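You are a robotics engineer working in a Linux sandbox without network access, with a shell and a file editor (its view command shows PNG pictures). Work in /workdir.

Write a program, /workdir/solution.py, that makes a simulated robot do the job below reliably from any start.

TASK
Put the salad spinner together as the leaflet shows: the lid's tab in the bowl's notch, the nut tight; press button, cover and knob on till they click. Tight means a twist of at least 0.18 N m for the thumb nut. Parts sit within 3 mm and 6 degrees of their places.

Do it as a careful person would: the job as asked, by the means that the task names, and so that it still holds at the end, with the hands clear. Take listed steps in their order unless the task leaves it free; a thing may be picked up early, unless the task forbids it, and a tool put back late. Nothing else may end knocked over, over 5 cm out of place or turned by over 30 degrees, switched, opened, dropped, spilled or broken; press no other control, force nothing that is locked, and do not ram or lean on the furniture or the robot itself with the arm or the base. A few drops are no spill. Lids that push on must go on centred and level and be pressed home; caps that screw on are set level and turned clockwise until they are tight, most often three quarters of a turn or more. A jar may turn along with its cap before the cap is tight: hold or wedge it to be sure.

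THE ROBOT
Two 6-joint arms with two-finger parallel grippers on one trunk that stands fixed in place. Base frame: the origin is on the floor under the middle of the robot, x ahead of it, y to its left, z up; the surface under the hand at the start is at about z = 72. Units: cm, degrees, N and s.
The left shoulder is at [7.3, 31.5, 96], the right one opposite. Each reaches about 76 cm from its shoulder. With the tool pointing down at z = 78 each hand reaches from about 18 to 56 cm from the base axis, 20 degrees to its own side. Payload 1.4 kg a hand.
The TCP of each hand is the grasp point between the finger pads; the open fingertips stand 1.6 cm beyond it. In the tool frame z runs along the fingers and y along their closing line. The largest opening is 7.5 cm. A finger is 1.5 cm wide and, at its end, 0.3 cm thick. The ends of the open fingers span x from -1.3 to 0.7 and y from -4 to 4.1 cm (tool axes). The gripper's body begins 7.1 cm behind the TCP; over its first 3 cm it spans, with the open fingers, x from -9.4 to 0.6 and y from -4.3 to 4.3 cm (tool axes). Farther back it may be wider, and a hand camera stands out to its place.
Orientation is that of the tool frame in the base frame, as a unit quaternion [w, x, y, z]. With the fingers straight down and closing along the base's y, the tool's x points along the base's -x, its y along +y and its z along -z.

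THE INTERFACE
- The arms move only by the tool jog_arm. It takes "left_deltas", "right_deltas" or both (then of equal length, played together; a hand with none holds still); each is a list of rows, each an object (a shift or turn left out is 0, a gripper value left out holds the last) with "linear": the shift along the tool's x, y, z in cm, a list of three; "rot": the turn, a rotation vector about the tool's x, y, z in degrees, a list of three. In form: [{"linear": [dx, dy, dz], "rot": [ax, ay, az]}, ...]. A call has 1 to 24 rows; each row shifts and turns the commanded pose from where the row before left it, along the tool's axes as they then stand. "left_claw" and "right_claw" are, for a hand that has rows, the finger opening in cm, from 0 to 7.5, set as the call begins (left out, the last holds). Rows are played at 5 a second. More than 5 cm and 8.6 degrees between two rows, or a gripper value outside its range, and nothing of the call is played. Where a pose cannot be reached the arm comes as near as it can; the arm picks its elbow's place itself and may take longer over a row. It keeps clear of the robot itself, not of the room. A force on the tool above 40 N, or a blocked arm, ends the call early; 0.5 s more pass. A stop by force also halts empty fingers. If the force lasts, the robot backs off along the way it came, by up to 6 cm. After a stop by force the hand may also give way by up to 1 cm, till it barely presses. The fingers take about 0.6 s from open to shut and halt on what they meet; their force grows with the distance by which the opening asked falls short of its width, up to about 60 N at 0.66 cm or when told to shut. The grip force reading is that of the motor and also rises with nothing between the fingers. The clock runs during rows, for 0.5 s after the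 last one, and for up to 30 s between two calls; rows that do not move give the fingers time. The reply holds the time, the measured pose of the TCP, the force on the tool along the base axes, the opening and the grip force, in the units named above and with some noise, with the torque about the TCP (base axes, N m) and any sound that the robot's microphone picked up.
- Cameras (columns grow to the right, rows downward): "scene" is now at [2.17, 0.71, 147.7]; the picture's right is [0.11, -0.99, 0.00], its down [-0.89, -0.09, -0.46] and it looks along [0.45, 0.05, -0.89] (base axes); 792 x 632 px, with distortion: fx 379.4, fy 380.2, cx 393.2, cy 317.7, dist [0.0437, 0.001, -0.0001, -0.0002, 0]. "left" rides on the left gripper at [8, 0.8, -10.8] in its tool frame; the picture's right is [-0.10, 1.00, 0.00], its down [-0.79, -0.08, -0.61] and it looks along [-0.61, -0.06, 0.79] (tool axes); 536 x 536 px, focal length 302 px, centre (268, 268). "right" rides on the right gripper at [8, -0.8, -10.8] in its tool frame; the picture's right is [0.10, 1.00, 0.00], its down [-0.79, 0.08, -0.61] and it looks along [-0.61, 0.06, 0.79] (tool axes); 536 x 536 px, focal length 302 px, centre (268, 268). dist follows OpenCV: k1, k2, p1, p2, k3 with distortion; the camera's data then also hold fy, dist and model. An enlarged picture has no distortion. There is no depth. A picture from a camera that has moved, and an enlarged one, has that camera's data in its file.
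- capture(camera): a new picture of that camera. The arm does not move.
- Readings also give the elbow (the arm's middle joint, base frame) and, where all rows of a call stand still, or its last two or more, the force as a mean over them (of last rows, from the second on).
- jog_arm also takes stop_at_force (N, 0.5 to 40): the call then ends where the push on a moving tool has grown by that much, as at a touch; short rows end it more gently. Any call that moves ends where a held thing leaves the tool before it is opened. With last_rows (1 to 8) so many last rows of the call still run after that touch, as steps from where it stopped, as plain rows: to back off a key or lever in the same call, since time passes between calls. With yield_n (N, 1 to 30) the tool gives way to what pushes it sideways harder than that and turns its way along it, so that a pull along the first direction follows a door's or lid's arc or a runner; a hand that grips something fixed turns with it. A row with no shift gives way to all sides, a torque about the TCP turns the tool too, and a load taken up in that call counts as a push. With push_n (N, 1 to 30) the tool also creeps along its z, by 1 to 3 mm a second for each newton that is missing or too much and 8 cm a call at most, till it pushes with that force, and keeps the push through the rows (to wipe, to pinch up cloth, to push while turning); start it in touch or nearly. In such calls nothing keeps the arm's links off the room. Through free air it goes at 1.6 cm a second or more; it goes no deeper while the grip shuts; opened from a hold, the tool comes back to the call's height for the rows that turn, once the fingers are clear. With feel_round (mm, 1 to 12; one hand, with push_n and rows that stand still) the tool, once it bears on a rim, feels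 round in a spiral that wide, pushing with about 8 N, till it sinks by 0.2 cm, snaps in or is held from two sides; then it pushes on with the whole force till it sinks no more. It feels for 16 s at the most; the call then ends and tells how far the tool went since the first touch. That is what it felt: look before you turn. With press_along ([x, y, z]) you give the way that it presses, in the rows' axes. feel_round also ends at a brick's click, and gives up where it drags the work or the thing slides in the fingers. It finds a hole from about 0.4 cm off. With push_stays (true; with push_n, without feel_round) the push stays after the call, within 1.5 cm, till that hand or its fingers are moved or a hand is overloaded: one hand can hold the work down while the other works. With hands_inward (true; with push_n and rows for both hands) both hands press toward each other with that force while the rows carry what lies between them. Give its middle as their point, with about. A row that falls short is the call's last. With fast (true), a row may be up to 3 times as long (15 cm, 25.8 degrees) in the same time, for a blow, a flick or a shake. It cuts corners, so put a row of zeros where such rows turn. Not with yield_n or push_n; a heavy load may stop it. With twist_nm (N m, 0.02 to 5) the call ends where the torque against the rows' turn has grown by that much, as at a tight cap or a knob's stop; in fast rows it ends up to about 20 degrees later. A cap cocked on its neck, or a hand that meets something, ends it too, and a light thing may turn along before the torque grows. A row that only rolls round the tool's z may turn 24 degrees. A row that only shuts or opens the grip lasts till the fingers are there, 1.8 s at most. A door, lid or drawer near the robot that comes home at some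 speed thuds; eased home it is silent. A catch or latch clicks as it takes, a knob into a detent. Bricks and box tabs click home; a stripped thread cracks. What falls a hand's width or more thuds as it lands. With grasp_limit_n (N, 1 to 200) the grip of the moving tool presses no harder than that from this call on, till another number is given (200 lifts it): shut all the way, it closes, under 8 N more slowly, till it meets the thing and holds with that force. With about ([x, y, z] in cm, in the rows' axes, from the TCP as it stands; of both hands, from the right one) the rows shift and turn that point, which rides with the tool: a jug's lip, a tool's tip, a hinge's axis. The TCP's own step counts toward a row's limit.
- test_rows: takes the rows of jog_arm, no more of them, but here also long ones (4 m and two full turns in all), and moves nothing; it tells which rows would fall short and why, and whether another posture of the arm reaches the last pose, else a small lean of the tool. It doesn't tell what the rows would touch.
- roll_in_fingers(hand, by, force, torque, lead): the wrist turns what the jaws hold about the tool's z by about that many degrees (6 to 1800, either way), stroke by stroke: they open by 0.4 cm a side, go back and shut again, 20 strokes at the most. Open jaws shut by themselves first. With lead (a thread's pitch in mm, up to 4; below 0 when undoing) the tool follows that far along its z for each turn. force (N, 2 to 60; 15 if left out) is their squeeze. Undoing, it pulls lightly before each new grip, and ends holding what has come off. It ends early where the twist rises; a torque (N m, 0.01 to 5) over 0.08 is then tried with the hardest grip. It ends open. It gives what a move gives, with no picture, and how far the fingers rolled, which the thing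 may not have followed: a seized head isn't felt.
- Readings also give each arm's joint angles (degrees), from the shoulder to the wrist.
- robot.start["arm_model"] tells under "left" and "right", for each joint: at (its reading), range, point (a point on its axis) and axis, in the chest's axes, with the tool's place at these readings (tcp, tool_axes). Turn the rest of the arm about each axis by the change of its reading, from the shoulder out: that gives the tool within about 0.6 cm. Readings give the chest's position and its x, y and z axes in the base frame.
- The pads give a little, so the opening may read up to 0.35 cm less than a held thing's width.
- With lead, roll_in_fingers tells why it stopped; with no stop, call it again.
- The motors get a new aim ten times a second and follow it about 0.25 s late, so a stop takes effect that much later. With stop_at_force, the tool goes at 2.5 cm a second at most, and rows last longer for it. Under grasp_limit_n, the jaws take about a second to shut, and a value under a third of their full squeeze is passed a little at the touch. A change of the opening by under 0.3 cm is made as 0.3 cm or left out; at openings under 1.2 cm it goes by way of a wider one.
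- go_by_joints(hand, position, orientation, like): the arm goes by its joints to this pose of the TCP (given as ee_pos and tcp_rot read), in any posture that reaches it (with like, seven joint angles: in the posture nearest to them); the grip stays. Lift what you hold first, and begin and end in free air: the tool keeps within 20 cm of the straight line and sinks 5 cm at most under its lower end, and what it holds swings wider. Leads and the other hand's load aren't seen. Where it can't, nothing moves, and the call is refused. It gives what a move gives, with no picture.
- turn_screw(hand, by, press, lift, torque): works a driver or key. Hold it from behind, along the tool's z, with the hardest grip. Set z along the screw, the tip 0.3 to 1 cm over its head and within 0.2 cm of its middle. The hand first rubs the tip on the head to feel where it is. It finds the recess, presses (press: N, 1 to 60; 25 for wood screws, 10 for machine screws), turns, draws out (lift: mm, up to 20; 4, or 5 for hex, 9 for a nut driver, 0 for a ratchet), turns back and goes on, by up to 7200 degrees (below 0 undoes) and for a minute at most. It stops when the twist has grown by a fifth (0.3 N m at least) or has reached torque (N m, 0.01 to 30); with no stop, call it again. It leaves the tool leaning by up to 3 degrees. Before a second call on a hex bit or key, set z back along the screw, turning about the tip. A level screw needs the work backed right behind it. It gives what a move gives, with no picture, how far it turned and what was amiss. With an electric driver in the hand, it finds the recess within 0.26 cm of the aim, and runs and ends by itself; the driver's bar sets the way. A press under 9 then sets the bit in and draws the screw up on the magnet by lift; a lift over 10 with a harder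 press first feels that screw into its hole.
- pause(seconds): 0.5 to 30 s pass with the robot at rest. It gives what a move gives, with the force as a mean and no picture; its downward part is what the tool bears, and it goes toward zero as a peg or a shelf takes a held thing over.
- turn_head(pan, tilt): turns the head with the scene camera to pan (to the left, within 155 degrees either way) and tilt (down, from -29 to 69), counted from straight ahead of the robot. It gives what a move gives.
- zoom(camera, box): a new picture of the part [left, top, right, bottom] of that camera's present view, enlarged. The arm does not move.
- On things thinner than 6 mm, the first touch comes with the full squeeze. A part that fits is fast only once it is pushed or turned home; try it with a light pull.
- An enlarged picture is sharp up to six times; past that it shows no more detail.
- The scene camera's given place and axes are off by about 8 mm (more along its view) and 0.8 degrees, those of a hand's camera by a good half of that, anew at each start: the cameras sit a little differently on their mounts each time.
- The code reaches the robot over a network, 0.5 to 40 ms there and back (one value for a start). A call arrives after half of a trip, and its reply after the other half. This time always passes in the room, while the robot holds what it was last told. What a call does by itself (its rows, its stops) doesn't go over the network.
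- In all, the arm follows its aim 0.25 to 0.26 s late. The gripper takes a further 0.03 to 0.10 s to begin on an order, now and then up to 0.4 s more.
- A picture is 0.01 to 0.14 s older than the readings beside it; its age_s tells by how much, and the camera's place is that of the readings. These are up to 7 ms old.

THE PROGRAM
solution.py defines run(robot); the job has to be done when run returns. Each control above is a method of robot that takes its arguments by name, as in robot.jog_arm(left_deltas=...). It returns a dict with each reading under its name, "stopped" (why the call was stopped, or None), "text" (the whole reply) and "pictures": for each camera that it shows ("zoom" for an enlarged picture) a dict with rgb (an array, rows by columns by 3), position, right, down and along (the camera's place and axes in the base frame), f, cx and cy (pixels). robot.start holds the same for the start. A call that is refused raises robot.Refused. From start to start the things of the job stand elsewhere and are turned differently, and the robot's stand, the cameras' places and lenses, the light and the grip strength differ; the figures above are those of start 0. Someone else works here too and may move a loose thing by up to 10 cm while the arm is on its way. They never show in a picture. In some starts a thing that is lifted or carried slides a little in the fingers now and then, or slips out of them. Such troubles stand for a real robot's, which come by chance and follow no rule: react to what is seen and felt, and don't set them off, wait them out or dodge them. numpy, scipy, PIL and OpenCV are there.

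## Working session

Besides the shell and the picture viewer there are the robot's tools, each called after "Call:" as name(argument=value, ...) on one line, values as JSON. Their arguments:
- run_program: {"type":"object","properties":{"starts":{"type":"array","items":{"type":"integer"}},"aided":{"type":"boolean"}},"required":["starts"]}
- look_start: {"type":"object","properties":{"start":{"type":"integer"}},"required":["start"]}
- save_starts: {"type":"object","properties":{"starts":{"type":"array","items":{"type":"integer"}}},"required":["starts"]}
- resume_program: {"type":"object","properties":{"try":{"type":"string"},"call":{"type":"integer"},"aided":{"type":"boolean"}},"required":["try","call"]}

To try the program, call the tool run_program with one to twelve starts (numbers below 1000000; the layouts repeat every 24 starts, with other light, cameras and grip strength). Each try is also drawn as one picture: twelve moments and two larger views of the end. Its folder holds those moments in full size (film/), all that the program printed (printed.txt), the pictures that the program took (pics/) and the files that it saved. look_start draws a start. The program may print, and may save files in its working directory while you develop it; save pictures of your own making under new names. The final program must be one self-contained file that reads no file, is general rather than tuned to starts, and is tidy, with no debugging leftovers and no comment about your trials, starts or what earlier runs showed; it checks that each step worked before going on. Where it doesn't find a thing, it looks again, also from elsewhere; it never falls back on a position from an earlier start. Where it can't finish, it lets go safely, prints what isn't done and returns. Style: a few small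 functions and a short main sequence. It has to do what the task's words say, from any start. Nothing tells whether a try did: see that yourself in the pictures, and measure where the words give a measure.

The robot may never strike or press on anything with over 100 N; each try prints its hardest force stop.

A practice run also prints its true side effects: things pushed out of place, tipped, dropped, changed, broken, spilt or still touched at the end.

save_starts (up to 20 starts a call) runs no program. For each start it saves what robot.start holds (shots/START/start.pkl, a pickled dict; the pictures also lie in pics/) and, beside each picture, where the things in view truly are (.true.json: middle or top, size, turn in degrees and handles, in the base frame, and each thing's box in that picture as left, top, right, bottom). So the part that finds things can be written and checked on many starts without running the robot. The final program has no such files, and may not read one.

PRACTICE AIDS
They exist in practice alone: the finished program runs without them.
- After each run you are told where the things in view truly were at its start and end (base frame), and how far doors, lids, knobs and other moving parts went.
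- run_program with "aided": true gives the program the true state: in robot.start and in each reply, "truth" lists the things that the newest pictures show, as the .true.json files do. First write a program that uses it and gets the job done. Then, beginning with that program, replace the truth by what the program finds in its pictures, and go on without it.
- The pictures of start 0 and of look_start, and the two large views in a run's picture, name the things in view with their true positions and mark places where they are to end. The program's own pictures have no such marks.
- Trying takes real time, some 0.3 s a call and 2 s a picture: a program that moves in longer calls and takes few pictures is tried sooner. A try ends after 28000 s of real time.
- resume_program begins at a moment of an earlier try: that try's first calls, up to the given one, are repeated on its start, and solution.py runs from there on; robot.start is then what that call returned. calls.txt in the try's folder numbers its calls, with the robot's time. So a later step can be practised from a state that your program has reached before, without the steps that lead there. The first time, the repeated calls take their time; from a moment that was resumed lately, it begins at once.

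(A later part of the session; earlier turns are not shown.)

```bash
cd /workdir; wc -l src/*.py; ls runs | tail -12
```

```text
  249 src/arm.py
  120 src/debug.py
   13 src/exp1.py
   32 src/exp2.py
   12 src/exp3.py
   25 src/exp4.py
   16 src/exp5.py
   22 src/exp_base.py
   30 src/exp_ins.py
   11 src/exp_put.py
  350 src/job.py
  100 src/kin.py
   65 src/models.py
   26 src/params.py
   80 src/parts.py
   97 src/plan.py
  114 src/survey.py
  240 src/vis.py
 1602 total
016_start1
017_start1
018_start1
019_start1
020_start1
021_start1
022_start1
023_start1
024_start1
025_start1
026_start1
027_start1
```

```bash
cd /workdir; cat src/job.py
```

```text
# ---------------------------------------------------------------- the job

STAND = Shape(prism(oblong(46, 96), 80, 90, at=(-7.5, 0)))
FOUND = 0.62


class Failure(Exception):
    pass


def twin(part, T, like):
    """Of the poses that look the same as T, the one nearest to another."""
    spin = -yaw_of(inv(like) @ T)
    return T @ turn(z=part.period * round(spin / part.period) if part.period else spin)


def apart(part, A, B):
    """How far two poses of the part differ, in cm and degrees."""
    way = twist(A, twin(part, B, A), part.shape.middle)
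    return np.linalg.norm(way[:3]), np.linalg.norm(way[3:])


def grounded(view, part, T):
    """A small part's distance is told better by the table under it than by its size."""
    ray = unit(apply(T, part.shape.middle) - view.eye)
    return T if part.big else pose(ray * (TABLE + 0.4 - apply(T, part.shape.points)[:, 2].min()) / ray[2]) @ T


class Job:
    def __init__(self, robot):
        self.robot, self.head = robot, None
        self.arms = [Arm(robot, side) for side in SIDE]
        self.parts = make_parts()
        self.bowl, self.lid = self.parts['bowl'], self.parts['lid']
        dbg_begin(self)

    def others(self, part):
        return [other for other in self.parts.values() if other is not part and other.pose is not None]

    def blockers(self, part, arm=None):
        """What may hide some of the part."""
        near = [(other.shape, other.pose) for other in self.others(part) if other is not self.bowl and
                np.linalg.norm(other.pose[:2, 3] - part.pose[:2, 3]) < other.shape.radius + part.shape.radius + 6]
        return near + ([arm.blocker()] if arm else [])

    # ------------------------------------------------------------ getting to know the scene

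    def find(self, part, floors=(TABLE + 0.4,), doubt=(0.5, 15)):
        """Look for the part on the whole table."""
        for spot in blobs(self.head.look(), part, self.others(part))[:10]:
            view = self.head.look([spot], part.shape.radius + 4)
            score, T = locate(view, part, spot, floors, doubt)
            dbg('  find', part.name, spot, score, dbg_pose(T))
            dbg_view('find %s: %.2f' % (part.name, score), view, [(part.shape, T)])
            if score > FOUND:
                part.pose = grounded(view, part, T)
                return
        raise Failure('the %s is nowhere to be seen' % part.name)

    def survey(self):
        for arm in self.arms:
            self.park(arm)
        self.head = Head(self.robot)
        big = [self.parts[name] for name in ('basket', 'drive plate', 'lid')]
        for part in big:
            self.find(part, (71.5, 73, 74.5), (2, 10))
        eye, up = self.head.pose[:3, 3], unit(np.median([part.pose[:3, 2] for part in big], axis=0))
        level = pose(eye, rot(np.degrees(np.cross(up, UP)))) @ pose(-eye)
        level = rise(BOARD - np.median([(level @ part.pose)[2, 3] for part in big] - np.array([0, 1.02, 1.12]))) @ level
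        for thing in big + [self.head]:
            thing.pose = level @ thing.pose
        self.find(self.bowl, (TABLE,), (0.15, 0.3))
        for part in sorted(self.parts.values(), key=lambda part: -part.shape.radius):
            if not part.big:
                self.find(part)

    def calibrate(self, arm):
        """Find the hand camera's place from the fingers that it shows, and the arm's offsets from the bowl."""
        way = self.bowl.pose[:2, 3] - [6, 30 * SIDE[arm.side]]
        heading, best, sightings = np.degrees(np.arctan2(way[1], way[0])), 0, []
        tips = fingertips(7.5)
        for back, height, lean, swing in ((10, 22, 10, 0), (4, 20, 25, 15), (2, 18, 35, -15)):
            self.travel(arm, hand_pose(self.bowl.pose[:3, 3] + np.r_[-back * unit(way), height], heading + swing, lean))
            view = arm.look(apply(arm.pose, tips.points), 1.5)
            score, T = search(view, tips, [arm.pose], 1.5, doubt=(0.5, 0.3))[0]
            dbg('  lens', score, twist(np.eye(4), inv(arm.pose) @ T))
            dbg_view('lens: %.2f' % score, view, [(tips, T)])
            if score > best:
                best, arm.lens = score, inv(T) @ arm.pose @ arm.lens
            view = arm.look(apply(self.bowl.pose, self.bowl.shape.points), 5)
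            score, T = search(view, self.bowl.shape, [self.bowl.pose], 5, blockers=[arm.blocker()], doubt=(3, 8))[0]
            score, T = polish(view, self.bowl.shape, T, [arm.blocker()], (2, 5))
            dbg('  bowl', score, dbg_pose(T))
            dbg_view('bowl: %.2f' % score, view, [(self.bowl.shape, T)], [arm.blocker()])
            if score > 0.5:
                arm.learn(T, self.bowl.pose)
        self.park(arm)

    # ------------------------------------------------------------ moving about

    def travel(self, arm, target):
        """Up, in front of the leaflet, across and down."""
        points = hand_points(7.5)[:, :3]
        if arm.held is not None:
            points = np.r_[points, apply(arm.held, arm.load.shape.points)]
        tops = [apply(part.pose, part.shape.points)[:, 2].max() for part in self.others(arm.load)]
        ends = [rise(max(0, max(tops, default=90) + 3 - apply(T, points)[:, 2].min())) @ T for T in (arm.pose, target)]
        drawn = [pose([min(0, 67 - apply(T, points)[:, 0].max()), 0, 0]) @ T for T in ends]
        near = np.linalg.norm((target - arm.pose)[:2, 3]) < 3
        arm.go(*([] if near else [ends[0], *drawn, ends[1]]), target)

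    def park(self, arm):
        self.travel(arm, arm.place(np.array([50 * SIDE[arm.side], 0, 0, -10, 0, 0])))

    def seats(self, part):
        """The poses in which the part may go on: gears in mesh, the crank pointing outward."""
        def spin(name):
            return yaw_of(inv(self.bowl.pose) @ self.parts[name].pose)

        spins = np.arange(0.0, 360, 30 if part.name == 'drive plate' else part.period or 15)
        if part.name == 'large gear':
            spins -= wrap(spin('small gear'), 30) / 2
        if part.name == 'crank':
            spins -= 90 * round(spin('large gear') / 90)
        return [self.parts[part.mate].pose @ pose(part.seat) @ turn(z=a) for a in spins]

    def seat(self, part, like):
        return min(self.seats(part), key=lambda T: abs(yaw_of(inv(like) @ T)))

    def plan(self, part):
        obstacles = [(other.shape, other.pose, 0.5 if other.name in ('bowl', 'basket') else None) for other in self.others(part)]
        obstacles.append((STAND, np.eye(4), None))
        move = best_move(self.arms, part, part.pose, self.seats(part), obstacles)
        if not move:
            raise Failure('the %s is out of reach' % part.name)
        dbg('  plan', part.name, move.arm.side, 'cost', move.cost, 'q', move.arm.joints(part.pose @ move.grip), move.arm.joints(move.goal @ move.grip), 'grip', move.grip[:3, 3])
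        return move

    # ------------------------------------------------------------ taking

    def sight(self, arm, part, slack):
        """Refine the pose of a part on the table with the hand camera. Gives whether it is there."""
        view = arm.look(apply(part.pose, part.shape.points), slack + 0.5)
        blockers = self.blockers(part, arm)
        score, T = match(view, part, [part.pose], slack, (slack / 2, 8), blockers)
        dbg('  sight', part.name, score, dbg_pose(T), twist(part.pose, twin(part, T, part.pose)))
        dbg_view('sight %s: %.2f' % (part.name, score), view, [(part.shape, T)], blockers)
        if score > 0.5:
            part.pose = twin(part, T, part.pose)
        return score > 0.5

    def take(self, part, move):
        arm = move.arm
        arm.grip(7.5)
        self.travel(arm, rise(6) @ part.pose @ move.grip)
        if not self.sight(arm, part, 2.5):
            return False
        arm.grip(move.width + 1.8)
        arm.go(rise(2.5) @ part.pose @ move.grip)
        if not self.sight(arm, part, 0.8):
            return False
        target = part.pose @ move.grip
        arm.settle(rise(2.0) @ target, [0.2, 0.15, 0.5, 2, 2, 2], tries=3)
        arm.slide(rise(0.3) @ target)
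        self.sight(arm, part, 0.4)
        arm.settle(part.pose @ move.grip, [0.15, 0.12, 0.1, 2.5, 2.5, 2.5], tries=4)
        dbg('  at grip', arm.error(part.pose @ move.grip))
        arm.relax()
        arm.grip(0)
        dbg('  gripped', arm.opening, 'want', move.width, arm.error(part.pose @ move.grip))
        arm.held, arm.load = inv(arm.pose) @ part.pose, part
        arm.go(rise(4) @ arm.pose)
        return part.big or self.check_load(arm, 0.8)

    def check_load(self, arm, slack):
        """Measure how the part sits in the fingers. Gives whether it is there."""
        part = arm.load
        guess = arm.pose @ arm.held
        view = arm.look(apply(guess, part.shape.points), slack + 0.3)
        score, T = match(view, part, [guess], slack, (slack / 2, 8), [arm.blocker()], False)
        part.pose = twin(part, T, guess)
        dbg('  load', part.name, score, 'moved', twist(inv(arm.pose) @ guess, inv(arm.pose) @ part.pose), 'opening', arm.opening)
        dbg_view('load %s: %.2f' % (part.name, score), view, [(part.shape, T)], [arm.blocker()])
        arm.held = inv(arm.pose) @ part.pose
        return score > 0.5

    # ------------------------------------------------------------ placing

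    def watch_big(self, arm, wide):
        """Measure a big part in the hand with the scene camera."""
        part, guess = arm.load, arm.pose @ arm.held
        view, blockers = self.head.look(apply(guess, part.shape.points), 1.5), [arm.blocker(0.5)]
        if wide:
            score, T = match(view, part, [guess], 2.5, (1.0, 6), blockers, False)
        else:
            score, T = fit(view, part.shape, guess, blockers, (20, 12, 6, 3, 1.8), (0.5, 2))
        T = twin(part, T, guess)
        dbg('  watch', part.name, score, dbg_pose(T), twist(guess, T))
        dbg_view('watch %s: %.2f' % (part.name, score), view, [(part.shape, T)], blockers)
        arm.pin(pose(guess[:3, 3]), pose(T[:3, 3]))
        arm.held = inv(arm.pose) @ T

    def watch_small(self, arm, wide):
        """Measure the hand against the lid, the part in the hand, and the mate, all in one picture."""
        part, mate = arm.load, self.parts[arm.load.mate]
        part.pose = arm.pose @ arm.held
        view = arm.look(apply(part.pose, part.shape.points), 20 if wide else 3.5)
        score, T = fit(view, self.lid.shape, self.lid.pose, self.blockers(self.lid, arm), (12, 6, 3, 1.5), (0.5, 2) if wide else (0.2, 0.25))
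        dbg('  lid', score, twist(self.lid.pose, T))
        view = view.moved(self.lid.pose @ inv(T))
        arm.pin(T, self.lid.pose)
        guess = part.pose = arm.pose @ arm.held
        score, T = fit(view, part.shape, guess, self.blockers(part, arm), (6, 3, 1.5), (0.05, 2))
        dbg('  held', score, twist(guess, twin(part, T, guess)))
        part.pose = twin(part, T, guess)
        arm.held = inv(arm.pose) @ part.pose
        if mate is not self.lid and not wide:
            score, T = fit(view, mate.shape, mate.pose, self.blockers(mate, arm), (6, 3, 1.5), (0.05, 0.05, 0.005, 0.02, 0.02, 5))
            dbg('  mate', score, twist(mate.pose, T))
            mate.pose = T
        dbg_view('held %s: %.2f' % (part.name, score), view, [(part.shape, part.pose)] + self.blockers(part), [arm.blocker()])

    def watch(self, move, wide=False):
        """Where the held part is from its seat, in the arm's axes."""
        arm = move.arm
        (self.watch_big if arm.load.big else self.watch_small)(arm, wide)
        arm.load.pose = arm.pose @ arm.held
        move.goal = self.seat(arm.load, move.goal)
        return -arm.error(move.goal @ inv(arm.held), arm.held[:3, 3])

    def over(self, move, height, outward=0.0, aside=0.0):
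        """The tool pose that holds the part over its seat, with the elbow as it will be at the seat."""
        arm = move.arm
        q = np.clip(arm.joints(move.goal @ inv(arm.held)), STEADY, HIGH)
        T = arm.place(arm.lifted(q, arm.held[:3, 3], height))
        return pose(move.goal[:3, 3] + rot([0, 0, q[0]]) @ [outward, aside, height] - apply(T, arm.held[:3, 3])) @ T

    def align(self, move, height, tolerance, aside):
        """Hold the part a little over the height, so that the shoulder's arc brings it down just inward of its place."""
        arm, point = move.arm, move.arm.held[:3, 3]
        limits = np.array([max(tolerance, 0.08), tolerance, max(tolerance, 0.2), *[1.2 if arm.load.shape.radius > 4 else 2.5] * 2, 1.2 if arm.load.period else 8])
        arm.slide(self.over(move, height + 0.55), point)
        slope = np.divide(*arm.jacobian(point)[[0, 2], 1])
        for _ in range(9):
            self.watch(move)
            target = self.over(move, height + 0.35, 0.35 * slope - 0.07, aside)
            miss = arm.error(target, point)
            miss[0] -= slope * miss[2]
            dbg('  align', -miss)
            if np.all(np.abs(miss) < 1.3 * limits):
                break
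            arm.nudge(target, limits, point)
        return 0.35 - miss[2]

    def enter(self, move, height, tolerance):
        """Sink the part past the height where it meets its mate."""
        arm = move.arm
        for aside in (0, 0, 1, -1, 2, -2, 0, 1, -1):
            gap = self.align(move, height, tolerance, 0.04 * aside)
            arm.peck(gap, gap + min(0.45, height - arm.load.drop), arm.held[:3, 3])
            after = self.watch(move)
            dbg('  PECK', arm.load.name, height, 'to', after)
            if after[2] < max(height - 0.2, arm.load.drop + 0.15) and np.linalg.norm(after[:2]) < tolerance + 0.3:
                return True
        return False

    def put(self, part, move):
        arm = move.arm
        self.travel(arm, self.over(move, part.gates[0][0] + 1.5))
        self.watch(move, wide=True)
        for height, tolerance in part.gates:
            if not self.enter(move, height, tolerance):
                raise Failure('the %s would not go on' % part.name)
        point = arm.held[:3, 3]
        for _ in range(4):
            height = -arm.error(self.over(move, 0), point)[2]
            if height > part.drop + 0.1:
                arm.step(arm.lifted(arm.q, point, max(part.drop - 0.1 - height, -1)) - arm.q, free=False)
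        dbg('  down', self.watch(move))
        dbg_checkpoint(self, 'down ' + part.name, move)
        if part.name in ('button', 'cover', 'knob'):
            self.press(move)
        arm.relax()
        arm.grip(arm.opening + (0.4 if part.name == 'basket' else 1.0))
        arm.held = arm.load = None
        part.pose, part.placed = move.goal, True
        arm.slide(arm.place(arm.lifted(arm.q, (0, 0, 0), 2.5)), free=False)
        self.park(arm)

    def press(self, move):
        arm, rest = move.arm, move.arm.q
        for force in (3, 6, 9, 12, 15, 18, 22, 26):
            arm.push(rest, force, arm.held[:3, 3])
            dbg('  press', force, DBG['moves'][-1]['ft_force'], DBG['moves'][-1]['moment'], 'dq', arm.q - rest, self.watch(move))
            if 'snap' in arm.heard:
                break
        arm.push(rest, 2, arm.held[:3, 3])

    def inspect(self, part):
        view = self.head.look(apply(part.pose, part.shape.points), 1.5)
        score, T = match(view, part, [part.pose], 1.0, (0.5, 5), self.blockers(part), part.big)
        dbg('  inspect', part.name, score, dbg_pose(T), 'in mate', (inv(self.parts[part.mate].pose) @ T)[:3, 3], twist(part.pose, twin(part, T, part.pose)))
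        dbg_view('inspect %s: %.2f' % (part.name, score), view, [(part.shape, T)], self.blockers(part))
        dbg_truth(part.name)
        if part.big:
            shift = pose([*(T - part.pose)[:2, 3], 0])
            for other in [self.bowl] + [other for other in self.parts.values() if other.placed]:
                other.pose = shift @ other.pose
        if part.period:
            part.pose = part.pose @ turn(z=wrap(yaw_of(inv(part.pose) @ T), part.period))

    def refind(self, part):
        """Look for the part where it was last seen, and else everywhere."""
        view = self.head.look([apply(part.pose, part.shape.middle)], part.shape.radius + 4)
        score, T = match(view, part, [part.pose], 2.0, (0.5, 8))
        dbg('  refind', part.name, score, dbg_pose(T))
        if score > 0.7:
            part.pose = grounded(view, part, T)
        else:
            self.find(part)

    def mount(self, part):
        for _ in range(5):
            self.refind(part)
            move = self.plan(part)
            if self.take(part, move):
                dbg_checkpoint(self, 'held ' + part.name, move)
                self.put(part, move)
                return self.inspect(part)
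            move.arm.grip(7.5)
            move.arm.held = move.arm.load = None
            self.park(move.arm)
        raise Failure('the %s could not be taken' % part.name)

    def assemble(self):
        for part in list(self.parts.values())[1:]:
            if not part.placed:
                self.mount(part)
                dbg_checkpoint(self, part.name)


def run(robot):
    job = Job(robot)
    job.survey()
    for arm in job.arms:
        job.calibrate(arm)
    dbg_checkpoint(job, 'survey')
    job.assemble()
```

```bash
cd /workdir; cat src/arm.py
```

```text
# ---------------------------------------------------------------- cameras and arms

class Mishap(Exception):
    """A step went wrong and may be tried again."""


class Camera:
    def __init__(self, robot, name, picture):
        self.robot, self.name = robot, name
        self.f, self.centre = picture['f'], np.array([picture['cx'], picture['cy']])
        self.size = np.array(picture['rgb'].shape[1::-1])

    def look(self, place, points, margin):
        """The view from this pose, enlarged on the points with a margin in cm."""
        points = np.reshape(apply(inv(place), points), (-1, 3))
        depth = np.maximum(points[:, 2:], 3)
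        uv, pad = points[:, :2] / depth * self.f + self.centre, margin * self.f / depth
        low, high = np.clip((uv - pad).min(0), 0, self.size), np.clip((uv + pad).max(0), 0, self.size)
        half = self.size * np.clip(((high - low) / self.size).max(), 1 / 6, 0.99) / 2
        middle = np.clip((low + high) / 2, half, self.size - half)
        box = [int(round(v)) for v in np.r_[middle - half, middle + half]]
        return View(self.robot.zoom(camera=self.name, box=box)['pictures']['zoom'], place)


class Head:
    """The scene camera, turned to the table once and for all. Its frame, made level, is the world's."""

    def __init__(self, robot):
        robot.turn_head(pan=0, tilt=57)
        picture = robot.capture(camera='scene')['pictures']['scene']
        self.camera, self.pose = Camera(robot, 'scene', picture), camera_pose(picture)

    def look(self, points=((28, 64, TABLE), (28, -64, TABLE), (80, 0, TABLE)), margin=0.0):
        return self.camera.look(self.pose, points, margin)


class Arm:
    """One arm. It learns how its joints' readings are off, and by how much friction leaves them behind their aims."""
    JERK = np.array([0.25, 0.15, 0.3, 0.15, 0.12, 0.12])
    STIFFNESS = np.array([80.0, 80.0, 80.0, 10.0, 10.0, 10.0])
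    SUBSETS = [np.array([(k >> j) & 1 for j in range(6)], bool) for k in range(1, 64)]

    def __init__(self, robot, side):
        self.robot, self.side = robot, side
        self.camera = Camera(robot, side, robot.start['pictures'][side])
        self.offsets, self.shim, self.learnt = np.zeros(9), np.eye(4), np.zeros((2, 6))
        self.doubt = np.diag(np.square([1.5, 1.0, 1.5, 3.0, 2.5, 2.0, 1.5, 1.5, 0.6]))
        self.read(robot.start)
        self.aim = self.pose
        self.lens = inv(self.pose) @ camera_pose(robot.start['pictures'][side])
        self.load = self.held = None

    # ------------------------------------------------------------ where it is

    def place(self, q):
        return self.shim @ pose(self.offsets[6:]) @ forward(self.side, q + self.offsets[:6])

    def joints(self, T):
        return inverse(self.side, pose(-self.offsets[6:]) @ inv(self.shim) @ T) - self.offsets[:6]

    def radial(self):
        """Turns the arm's axes (outward, sideways, up) into those of the base."""
        return rot([0, 0, self.q[0]])

    def jacobian(self, point=(0, 0, 0), q=None):
        """Shift of a tool point, and turn, per degree of each joint, in the arm's axes."""
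        q = self.q if q is None else q
        slopes = np.array([twist(self.place(q), self.place(q + 0.1 * e), point) * 10 for e in np.eye(6)])
        return (slopes.reshape(6, 2, 3) @ rot([0, 0, q[0]])).reshape(6, 6).T

    def error(self, target, point=(0, 0, 0)):
        """The way to the target for a tool point, in the arm's axes."""
        return (twist(self.pose, target, point).reshape(2, 3) @ self.radial()).ravel()

    def read(self, reply):
        """The joint angles are rounded; the reading of the tool's position refines them."""
        a, s = reply[self.side + '_joint angles'], SIDE[self.side]
        q = np.array([-s * a[0], a[1], a[3] - 90, a[4] - 90, s * (a[5] - 90), s * a[6]])
        p = forward(self.side, q)[:3, 3]
        J = np.array([forward(self.side, q + 0.1 * e)[:3, 3] - p for e in np.eye(6)]).T * 10
        self.q = q + J.T @ np.linalg.solve(J @ J.T + 0.1 * np.eye(3), reply[self.side + '_ee_pos'] - p)
        self.pose = self.place(self.q)
        self.opening, self.heard = reply[self.side + '_grip_width'], reply.get('heard', '')

    def learn(self, seen, known):
        """Correct the offsets from a thing of known pose as the hand camera shows it; its turn about the upright is left out."""
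        relative = inv(self.pose) @ seen
        self.shim = np.eye(4)
        self.pose = self.place(self.q)
        seen = self.pose @ relative
        J = np.c_[np.kron(np.eye(2), self.radial()) @ self.jacobian(relative[:3, 3]), np.eye(6)[:, :3]][:5]
        error = np.r_[known[:3, 3] - seen[:3, 3], np.degrees(np.cross(seen[:3, 2], known[:3, 2]))[:2]]
        self.doubt += np.diag(np.square([0.15] * 6 + [0.05] * 3))
        gain = self.doubt @ J.T @ np.linalg.inv(J @ self.doubt @ J.T + np.diag(np.square([0.1, 0.1, 0.1, 0.2, 0.2])))
        self.offsets += gain @ error
        self.doubt -= gain @ J @ self.doubt
        self.pose = self.place(self.q)
        self.pin(self.pose @ relative, known @ turn(z=yaw_of(inv(known) @ self.pose @ relative)))
        dbg('   learn', self.side, 'error', error, 'offsets', self.offsets)

    def pin(self, seen, known):
        """Shift the arm's idea of its pose so that, hereabouts, what it sees agrees with what is known."""
        self.shim = known @ inv(seen) @ self.shim
        self.pose = self.place(self.q)

    def look(self, points, margin):
        return self.camera.look(self.pose @ self.lens, points, margin)

    def blocker(self, margin=0.08):
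        return hand_shape(self.opening, margin), self.pose

    # ------------------------------------------------------------ orders to the motors

    def finish(self, reply):
        self.read(reply)
        dbg_reply(self, reply)
        if reply['stopped']:
            self.aim = forward(self.side, self.q)
            raise Mishap('the %s arm %s' % (self.side, reply['stopped']))

    def send(self, q):
        """Aim the joints at these angles in one hop."""
        q, s = np.clip(q, LOW, HIGH), SIDE[self.side]
        T = forward(self.side, q)
        reply = self.robot.go_by_joints(hand=self.side, position=T[:3, 3].tolist(),
                                        orientation=np.roll(Rotation.from_matrix(T[:3, :3]).as_quat(), 1).tolist(),
                                        like=np.array([-s * q[0], q[1], 0, q[2] + 90, q[3] + 90, s * q[4] + 90, s * q[5]]).tolist())
        self.aim = T
        self.finish(reply)

    def play(self, aims):
        """Pass smoothly through the joint aims."""
        rows = []
        for q in aims:
            T = forward(self.side, q)
            step = inv(self.aim) @ T
            shift, spin = step[:3, 3], rotvec(step)
            n = int(max(np.linalg.norm(shift) / 4.5, np.linalg.norm(spin) / 8)) + 1
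            rows += [{'linear': (rot(-spin * k / n) @ shift / n).tolist(), 'rot': (spin / n).tolist()} for k in range(n)]
            self.aim = T
        for k in range(0, len(rows), 24):
            self.finish(self.robot.jog_arm(**{self.side + '_deltas': rows[k:k + 24]}))

    def grip(self, opening, force=40):
        orders = {self.side + '_deltas': [{'linear': [0, 0, 0]}] * (4 if opening else 7), self.side + '_claw': float(min(opening, 7.5))}
        self.finish(self.robot.jog_arm(grasp_limit_n=force, **orders))

    # ------------------------------------------------------------ moving against friction

    def lags(self, q=None):
        """How far rising and falling joints stay behind their aims."""
        shoulder = max((self.q if q is None else q)[1], 0)
        return self.learnt + [[0.3, 0.55 + 0.02 * shoulder, 0.85, 1.1, 0.9, 0.8], [-0.3, -0.95 - 0.027 * shoulder, -1.15, -1.15, -0.9, -0.8]]

    def lead(self, motion, q=None):
        """The lag to expect in joints that move by this much; a joint at rest is aimed at mid-play."""
        rising, falling = self.lags(q)
        return (rising + falling) / 2 + np.clip(motion / 0.03, -1, 1) * (rising - falling) / 2

    def note_lag(self, aim, motion, went):
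        """Learn from where the joints came to rest: one that did not stir needs more."""
        stuck = went * np.sign(motion) < 0.04
        for way, known, learnt in zip((1, -1), self.lags(), self.learnt):
            excess = aim - self.q - known
            learnt += np.where(stuck, way * np.clip(way * excess + 0.06, 0.06, 0.3), np.clip(0.5 * excess, -0.6, 0.6)) * (way * motion > 0.02)
        self.learnt = np.clip(self.learnt, -1.5, 1.5)

    def relax(self):
        self.send(self.q + self.lead(np.zeros(6)))

    def step(self, motion, free=True):
        """Move the joints by a little. Their lag is learnt only in free air."""
        before, aim = self.q, self.q + motion + self.lead(motion)
        self.send(aim)
        if free:
            self.note_lag(aim, motion, self.q - before)
        dbg('      step', motion, 'went', self.q - before, 'lag', aim - self.q, level=2)

    def nudge(self, target, tolerance, point=(0, 0, 0), free=True):
        """One step toward the target by the steadiest joints that will do."""
        error, J = self.error(target, point) / tolerance, self.jacobian(point) / np.reshape(tolerance, (6, 1))
        choices = []
        for use in self.SUBSETS:
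            motion = np.zeros(6)
            motion[use] = np.linalg.solve(J[:, use].T @ J[:, use] + 0.02 * np.eye(use.sum()), J[:, use].T @ error)
            choices.append((np.sum((J @ motion - error) ** 2) + np.sum((J * self.JERK * use) ** 2), motion))
        self.step(min(choices, key=first)[1], free)

    def settle(self, target, tolerance, point=(0, 0, 0), tries=6):
        """Bring a tool point within the tolerance (arm's axes) of the target."""
        for _ in range(tries):
            if np.any(np.abs(self.error(target, point)) > tolerance):
                self.nudge(target, tolerance, point)

    def slide(self, target, point=(0, 0, 0), free=True):
        """To the target along a straight line, piece by piece."""
        start, way = self.pose, twist(self.pose, target, point)
        n = int(np.linalg.norm(way[:3]) / 1.5) + 1
        for k in range(1, n + 1):
            self.nudge(nudged(start, way * k / n, apply(start, point)), (0.1, 0.1, 0.2, 1.5, 1.5, 1.5), point, free)

    def lifted(self, q, point, height, outward=0.0):
        """The joint angles that raise a tool point by the shoulder and the wrist's pitch alone."""
        goal = apply(self.place(q), point) + rot([0, 0, q[0]]) @ [outward, 0, height]
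        for _ in range(3):
            way = (goal - apply(self.place(q), point)) @ rot([0, 0, q[0]])
            q = q + np.eye(6)[:, [1, 3]] @ np.linalg.solve(self.jacobian(point, q)[np.ix_([0, 2], [1, 3])], way[[0, 2]])
        return q

    def peck(self, gap, depth, point, sweep=True):
        """Down by the shoulder alone, whose arc is sure. If held up past the gap, sweep outward."""
        start, aim = apply(self.pose, point)[2], self.q + self.lead(np.eye(6)[1])
        rising, falling = self.lags()
        aim[1] += 0.5 * gap
        for _ in range(7):
            aim[1] += 0.3
            self.send(aim)
            sunk = start - apply(self.pose, point)[2]
            dbg('      peck', sunk, 'lag', aim - self.q, level=2)
            if sunk > depth:
                break
            if sweep and sunk > gap - 0.15 and aim[1] - self.q[1] > rising[1] + 0.45:
                aim[3] = min(aim[3], self.q[3] + falling[3]) - 0.25

    def push(self, rest, force, point):
        """Aim the joints from their rest angles so far that a tool point bears down with the force."""
        levers = -self.jacobian(point)[2] * np.degrees(0.01)
        self.send(rest + self.lead(levers * force * [0, 1, 1, 1, 0, 0]) + np.degrees(levers * force / self.STIFFNESS))

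    def go(self, *targets):
        """Through the poses in turn, by joint steps of some 3 cm."""
        q, aims, motion = self.q, [], np.zeros(6)
        for T in targets:
            goal = np.clip(self.joints(T), LOW, HIGH)
            way = twist(self.place(q), self.place(goal))
            length = max(np.linalg.norm(way[:3]), np.linalg.norm(way[3:]) / 2.2)
            if length > 0.05:
                n, motion = int(length / 3) + 2, goal - q
                shares = (1 - np.cos(np.arange(1, n + 1) * np.pi / n)) / 4 + np.arange(1, n + 1) / n / 2
                aims += [q + motion * share + self.lead(motion, q + motion * share) for share in shares]
                q = goal
        if aims:
            self.play(aims[:-1])
            self.send(aims[-1])
            self.learnt = self.learnt * 0.5
            motion = motion * (np.abs(motion) > 1.5)
            self.note_lag(aims[-1], motion, motion)
```

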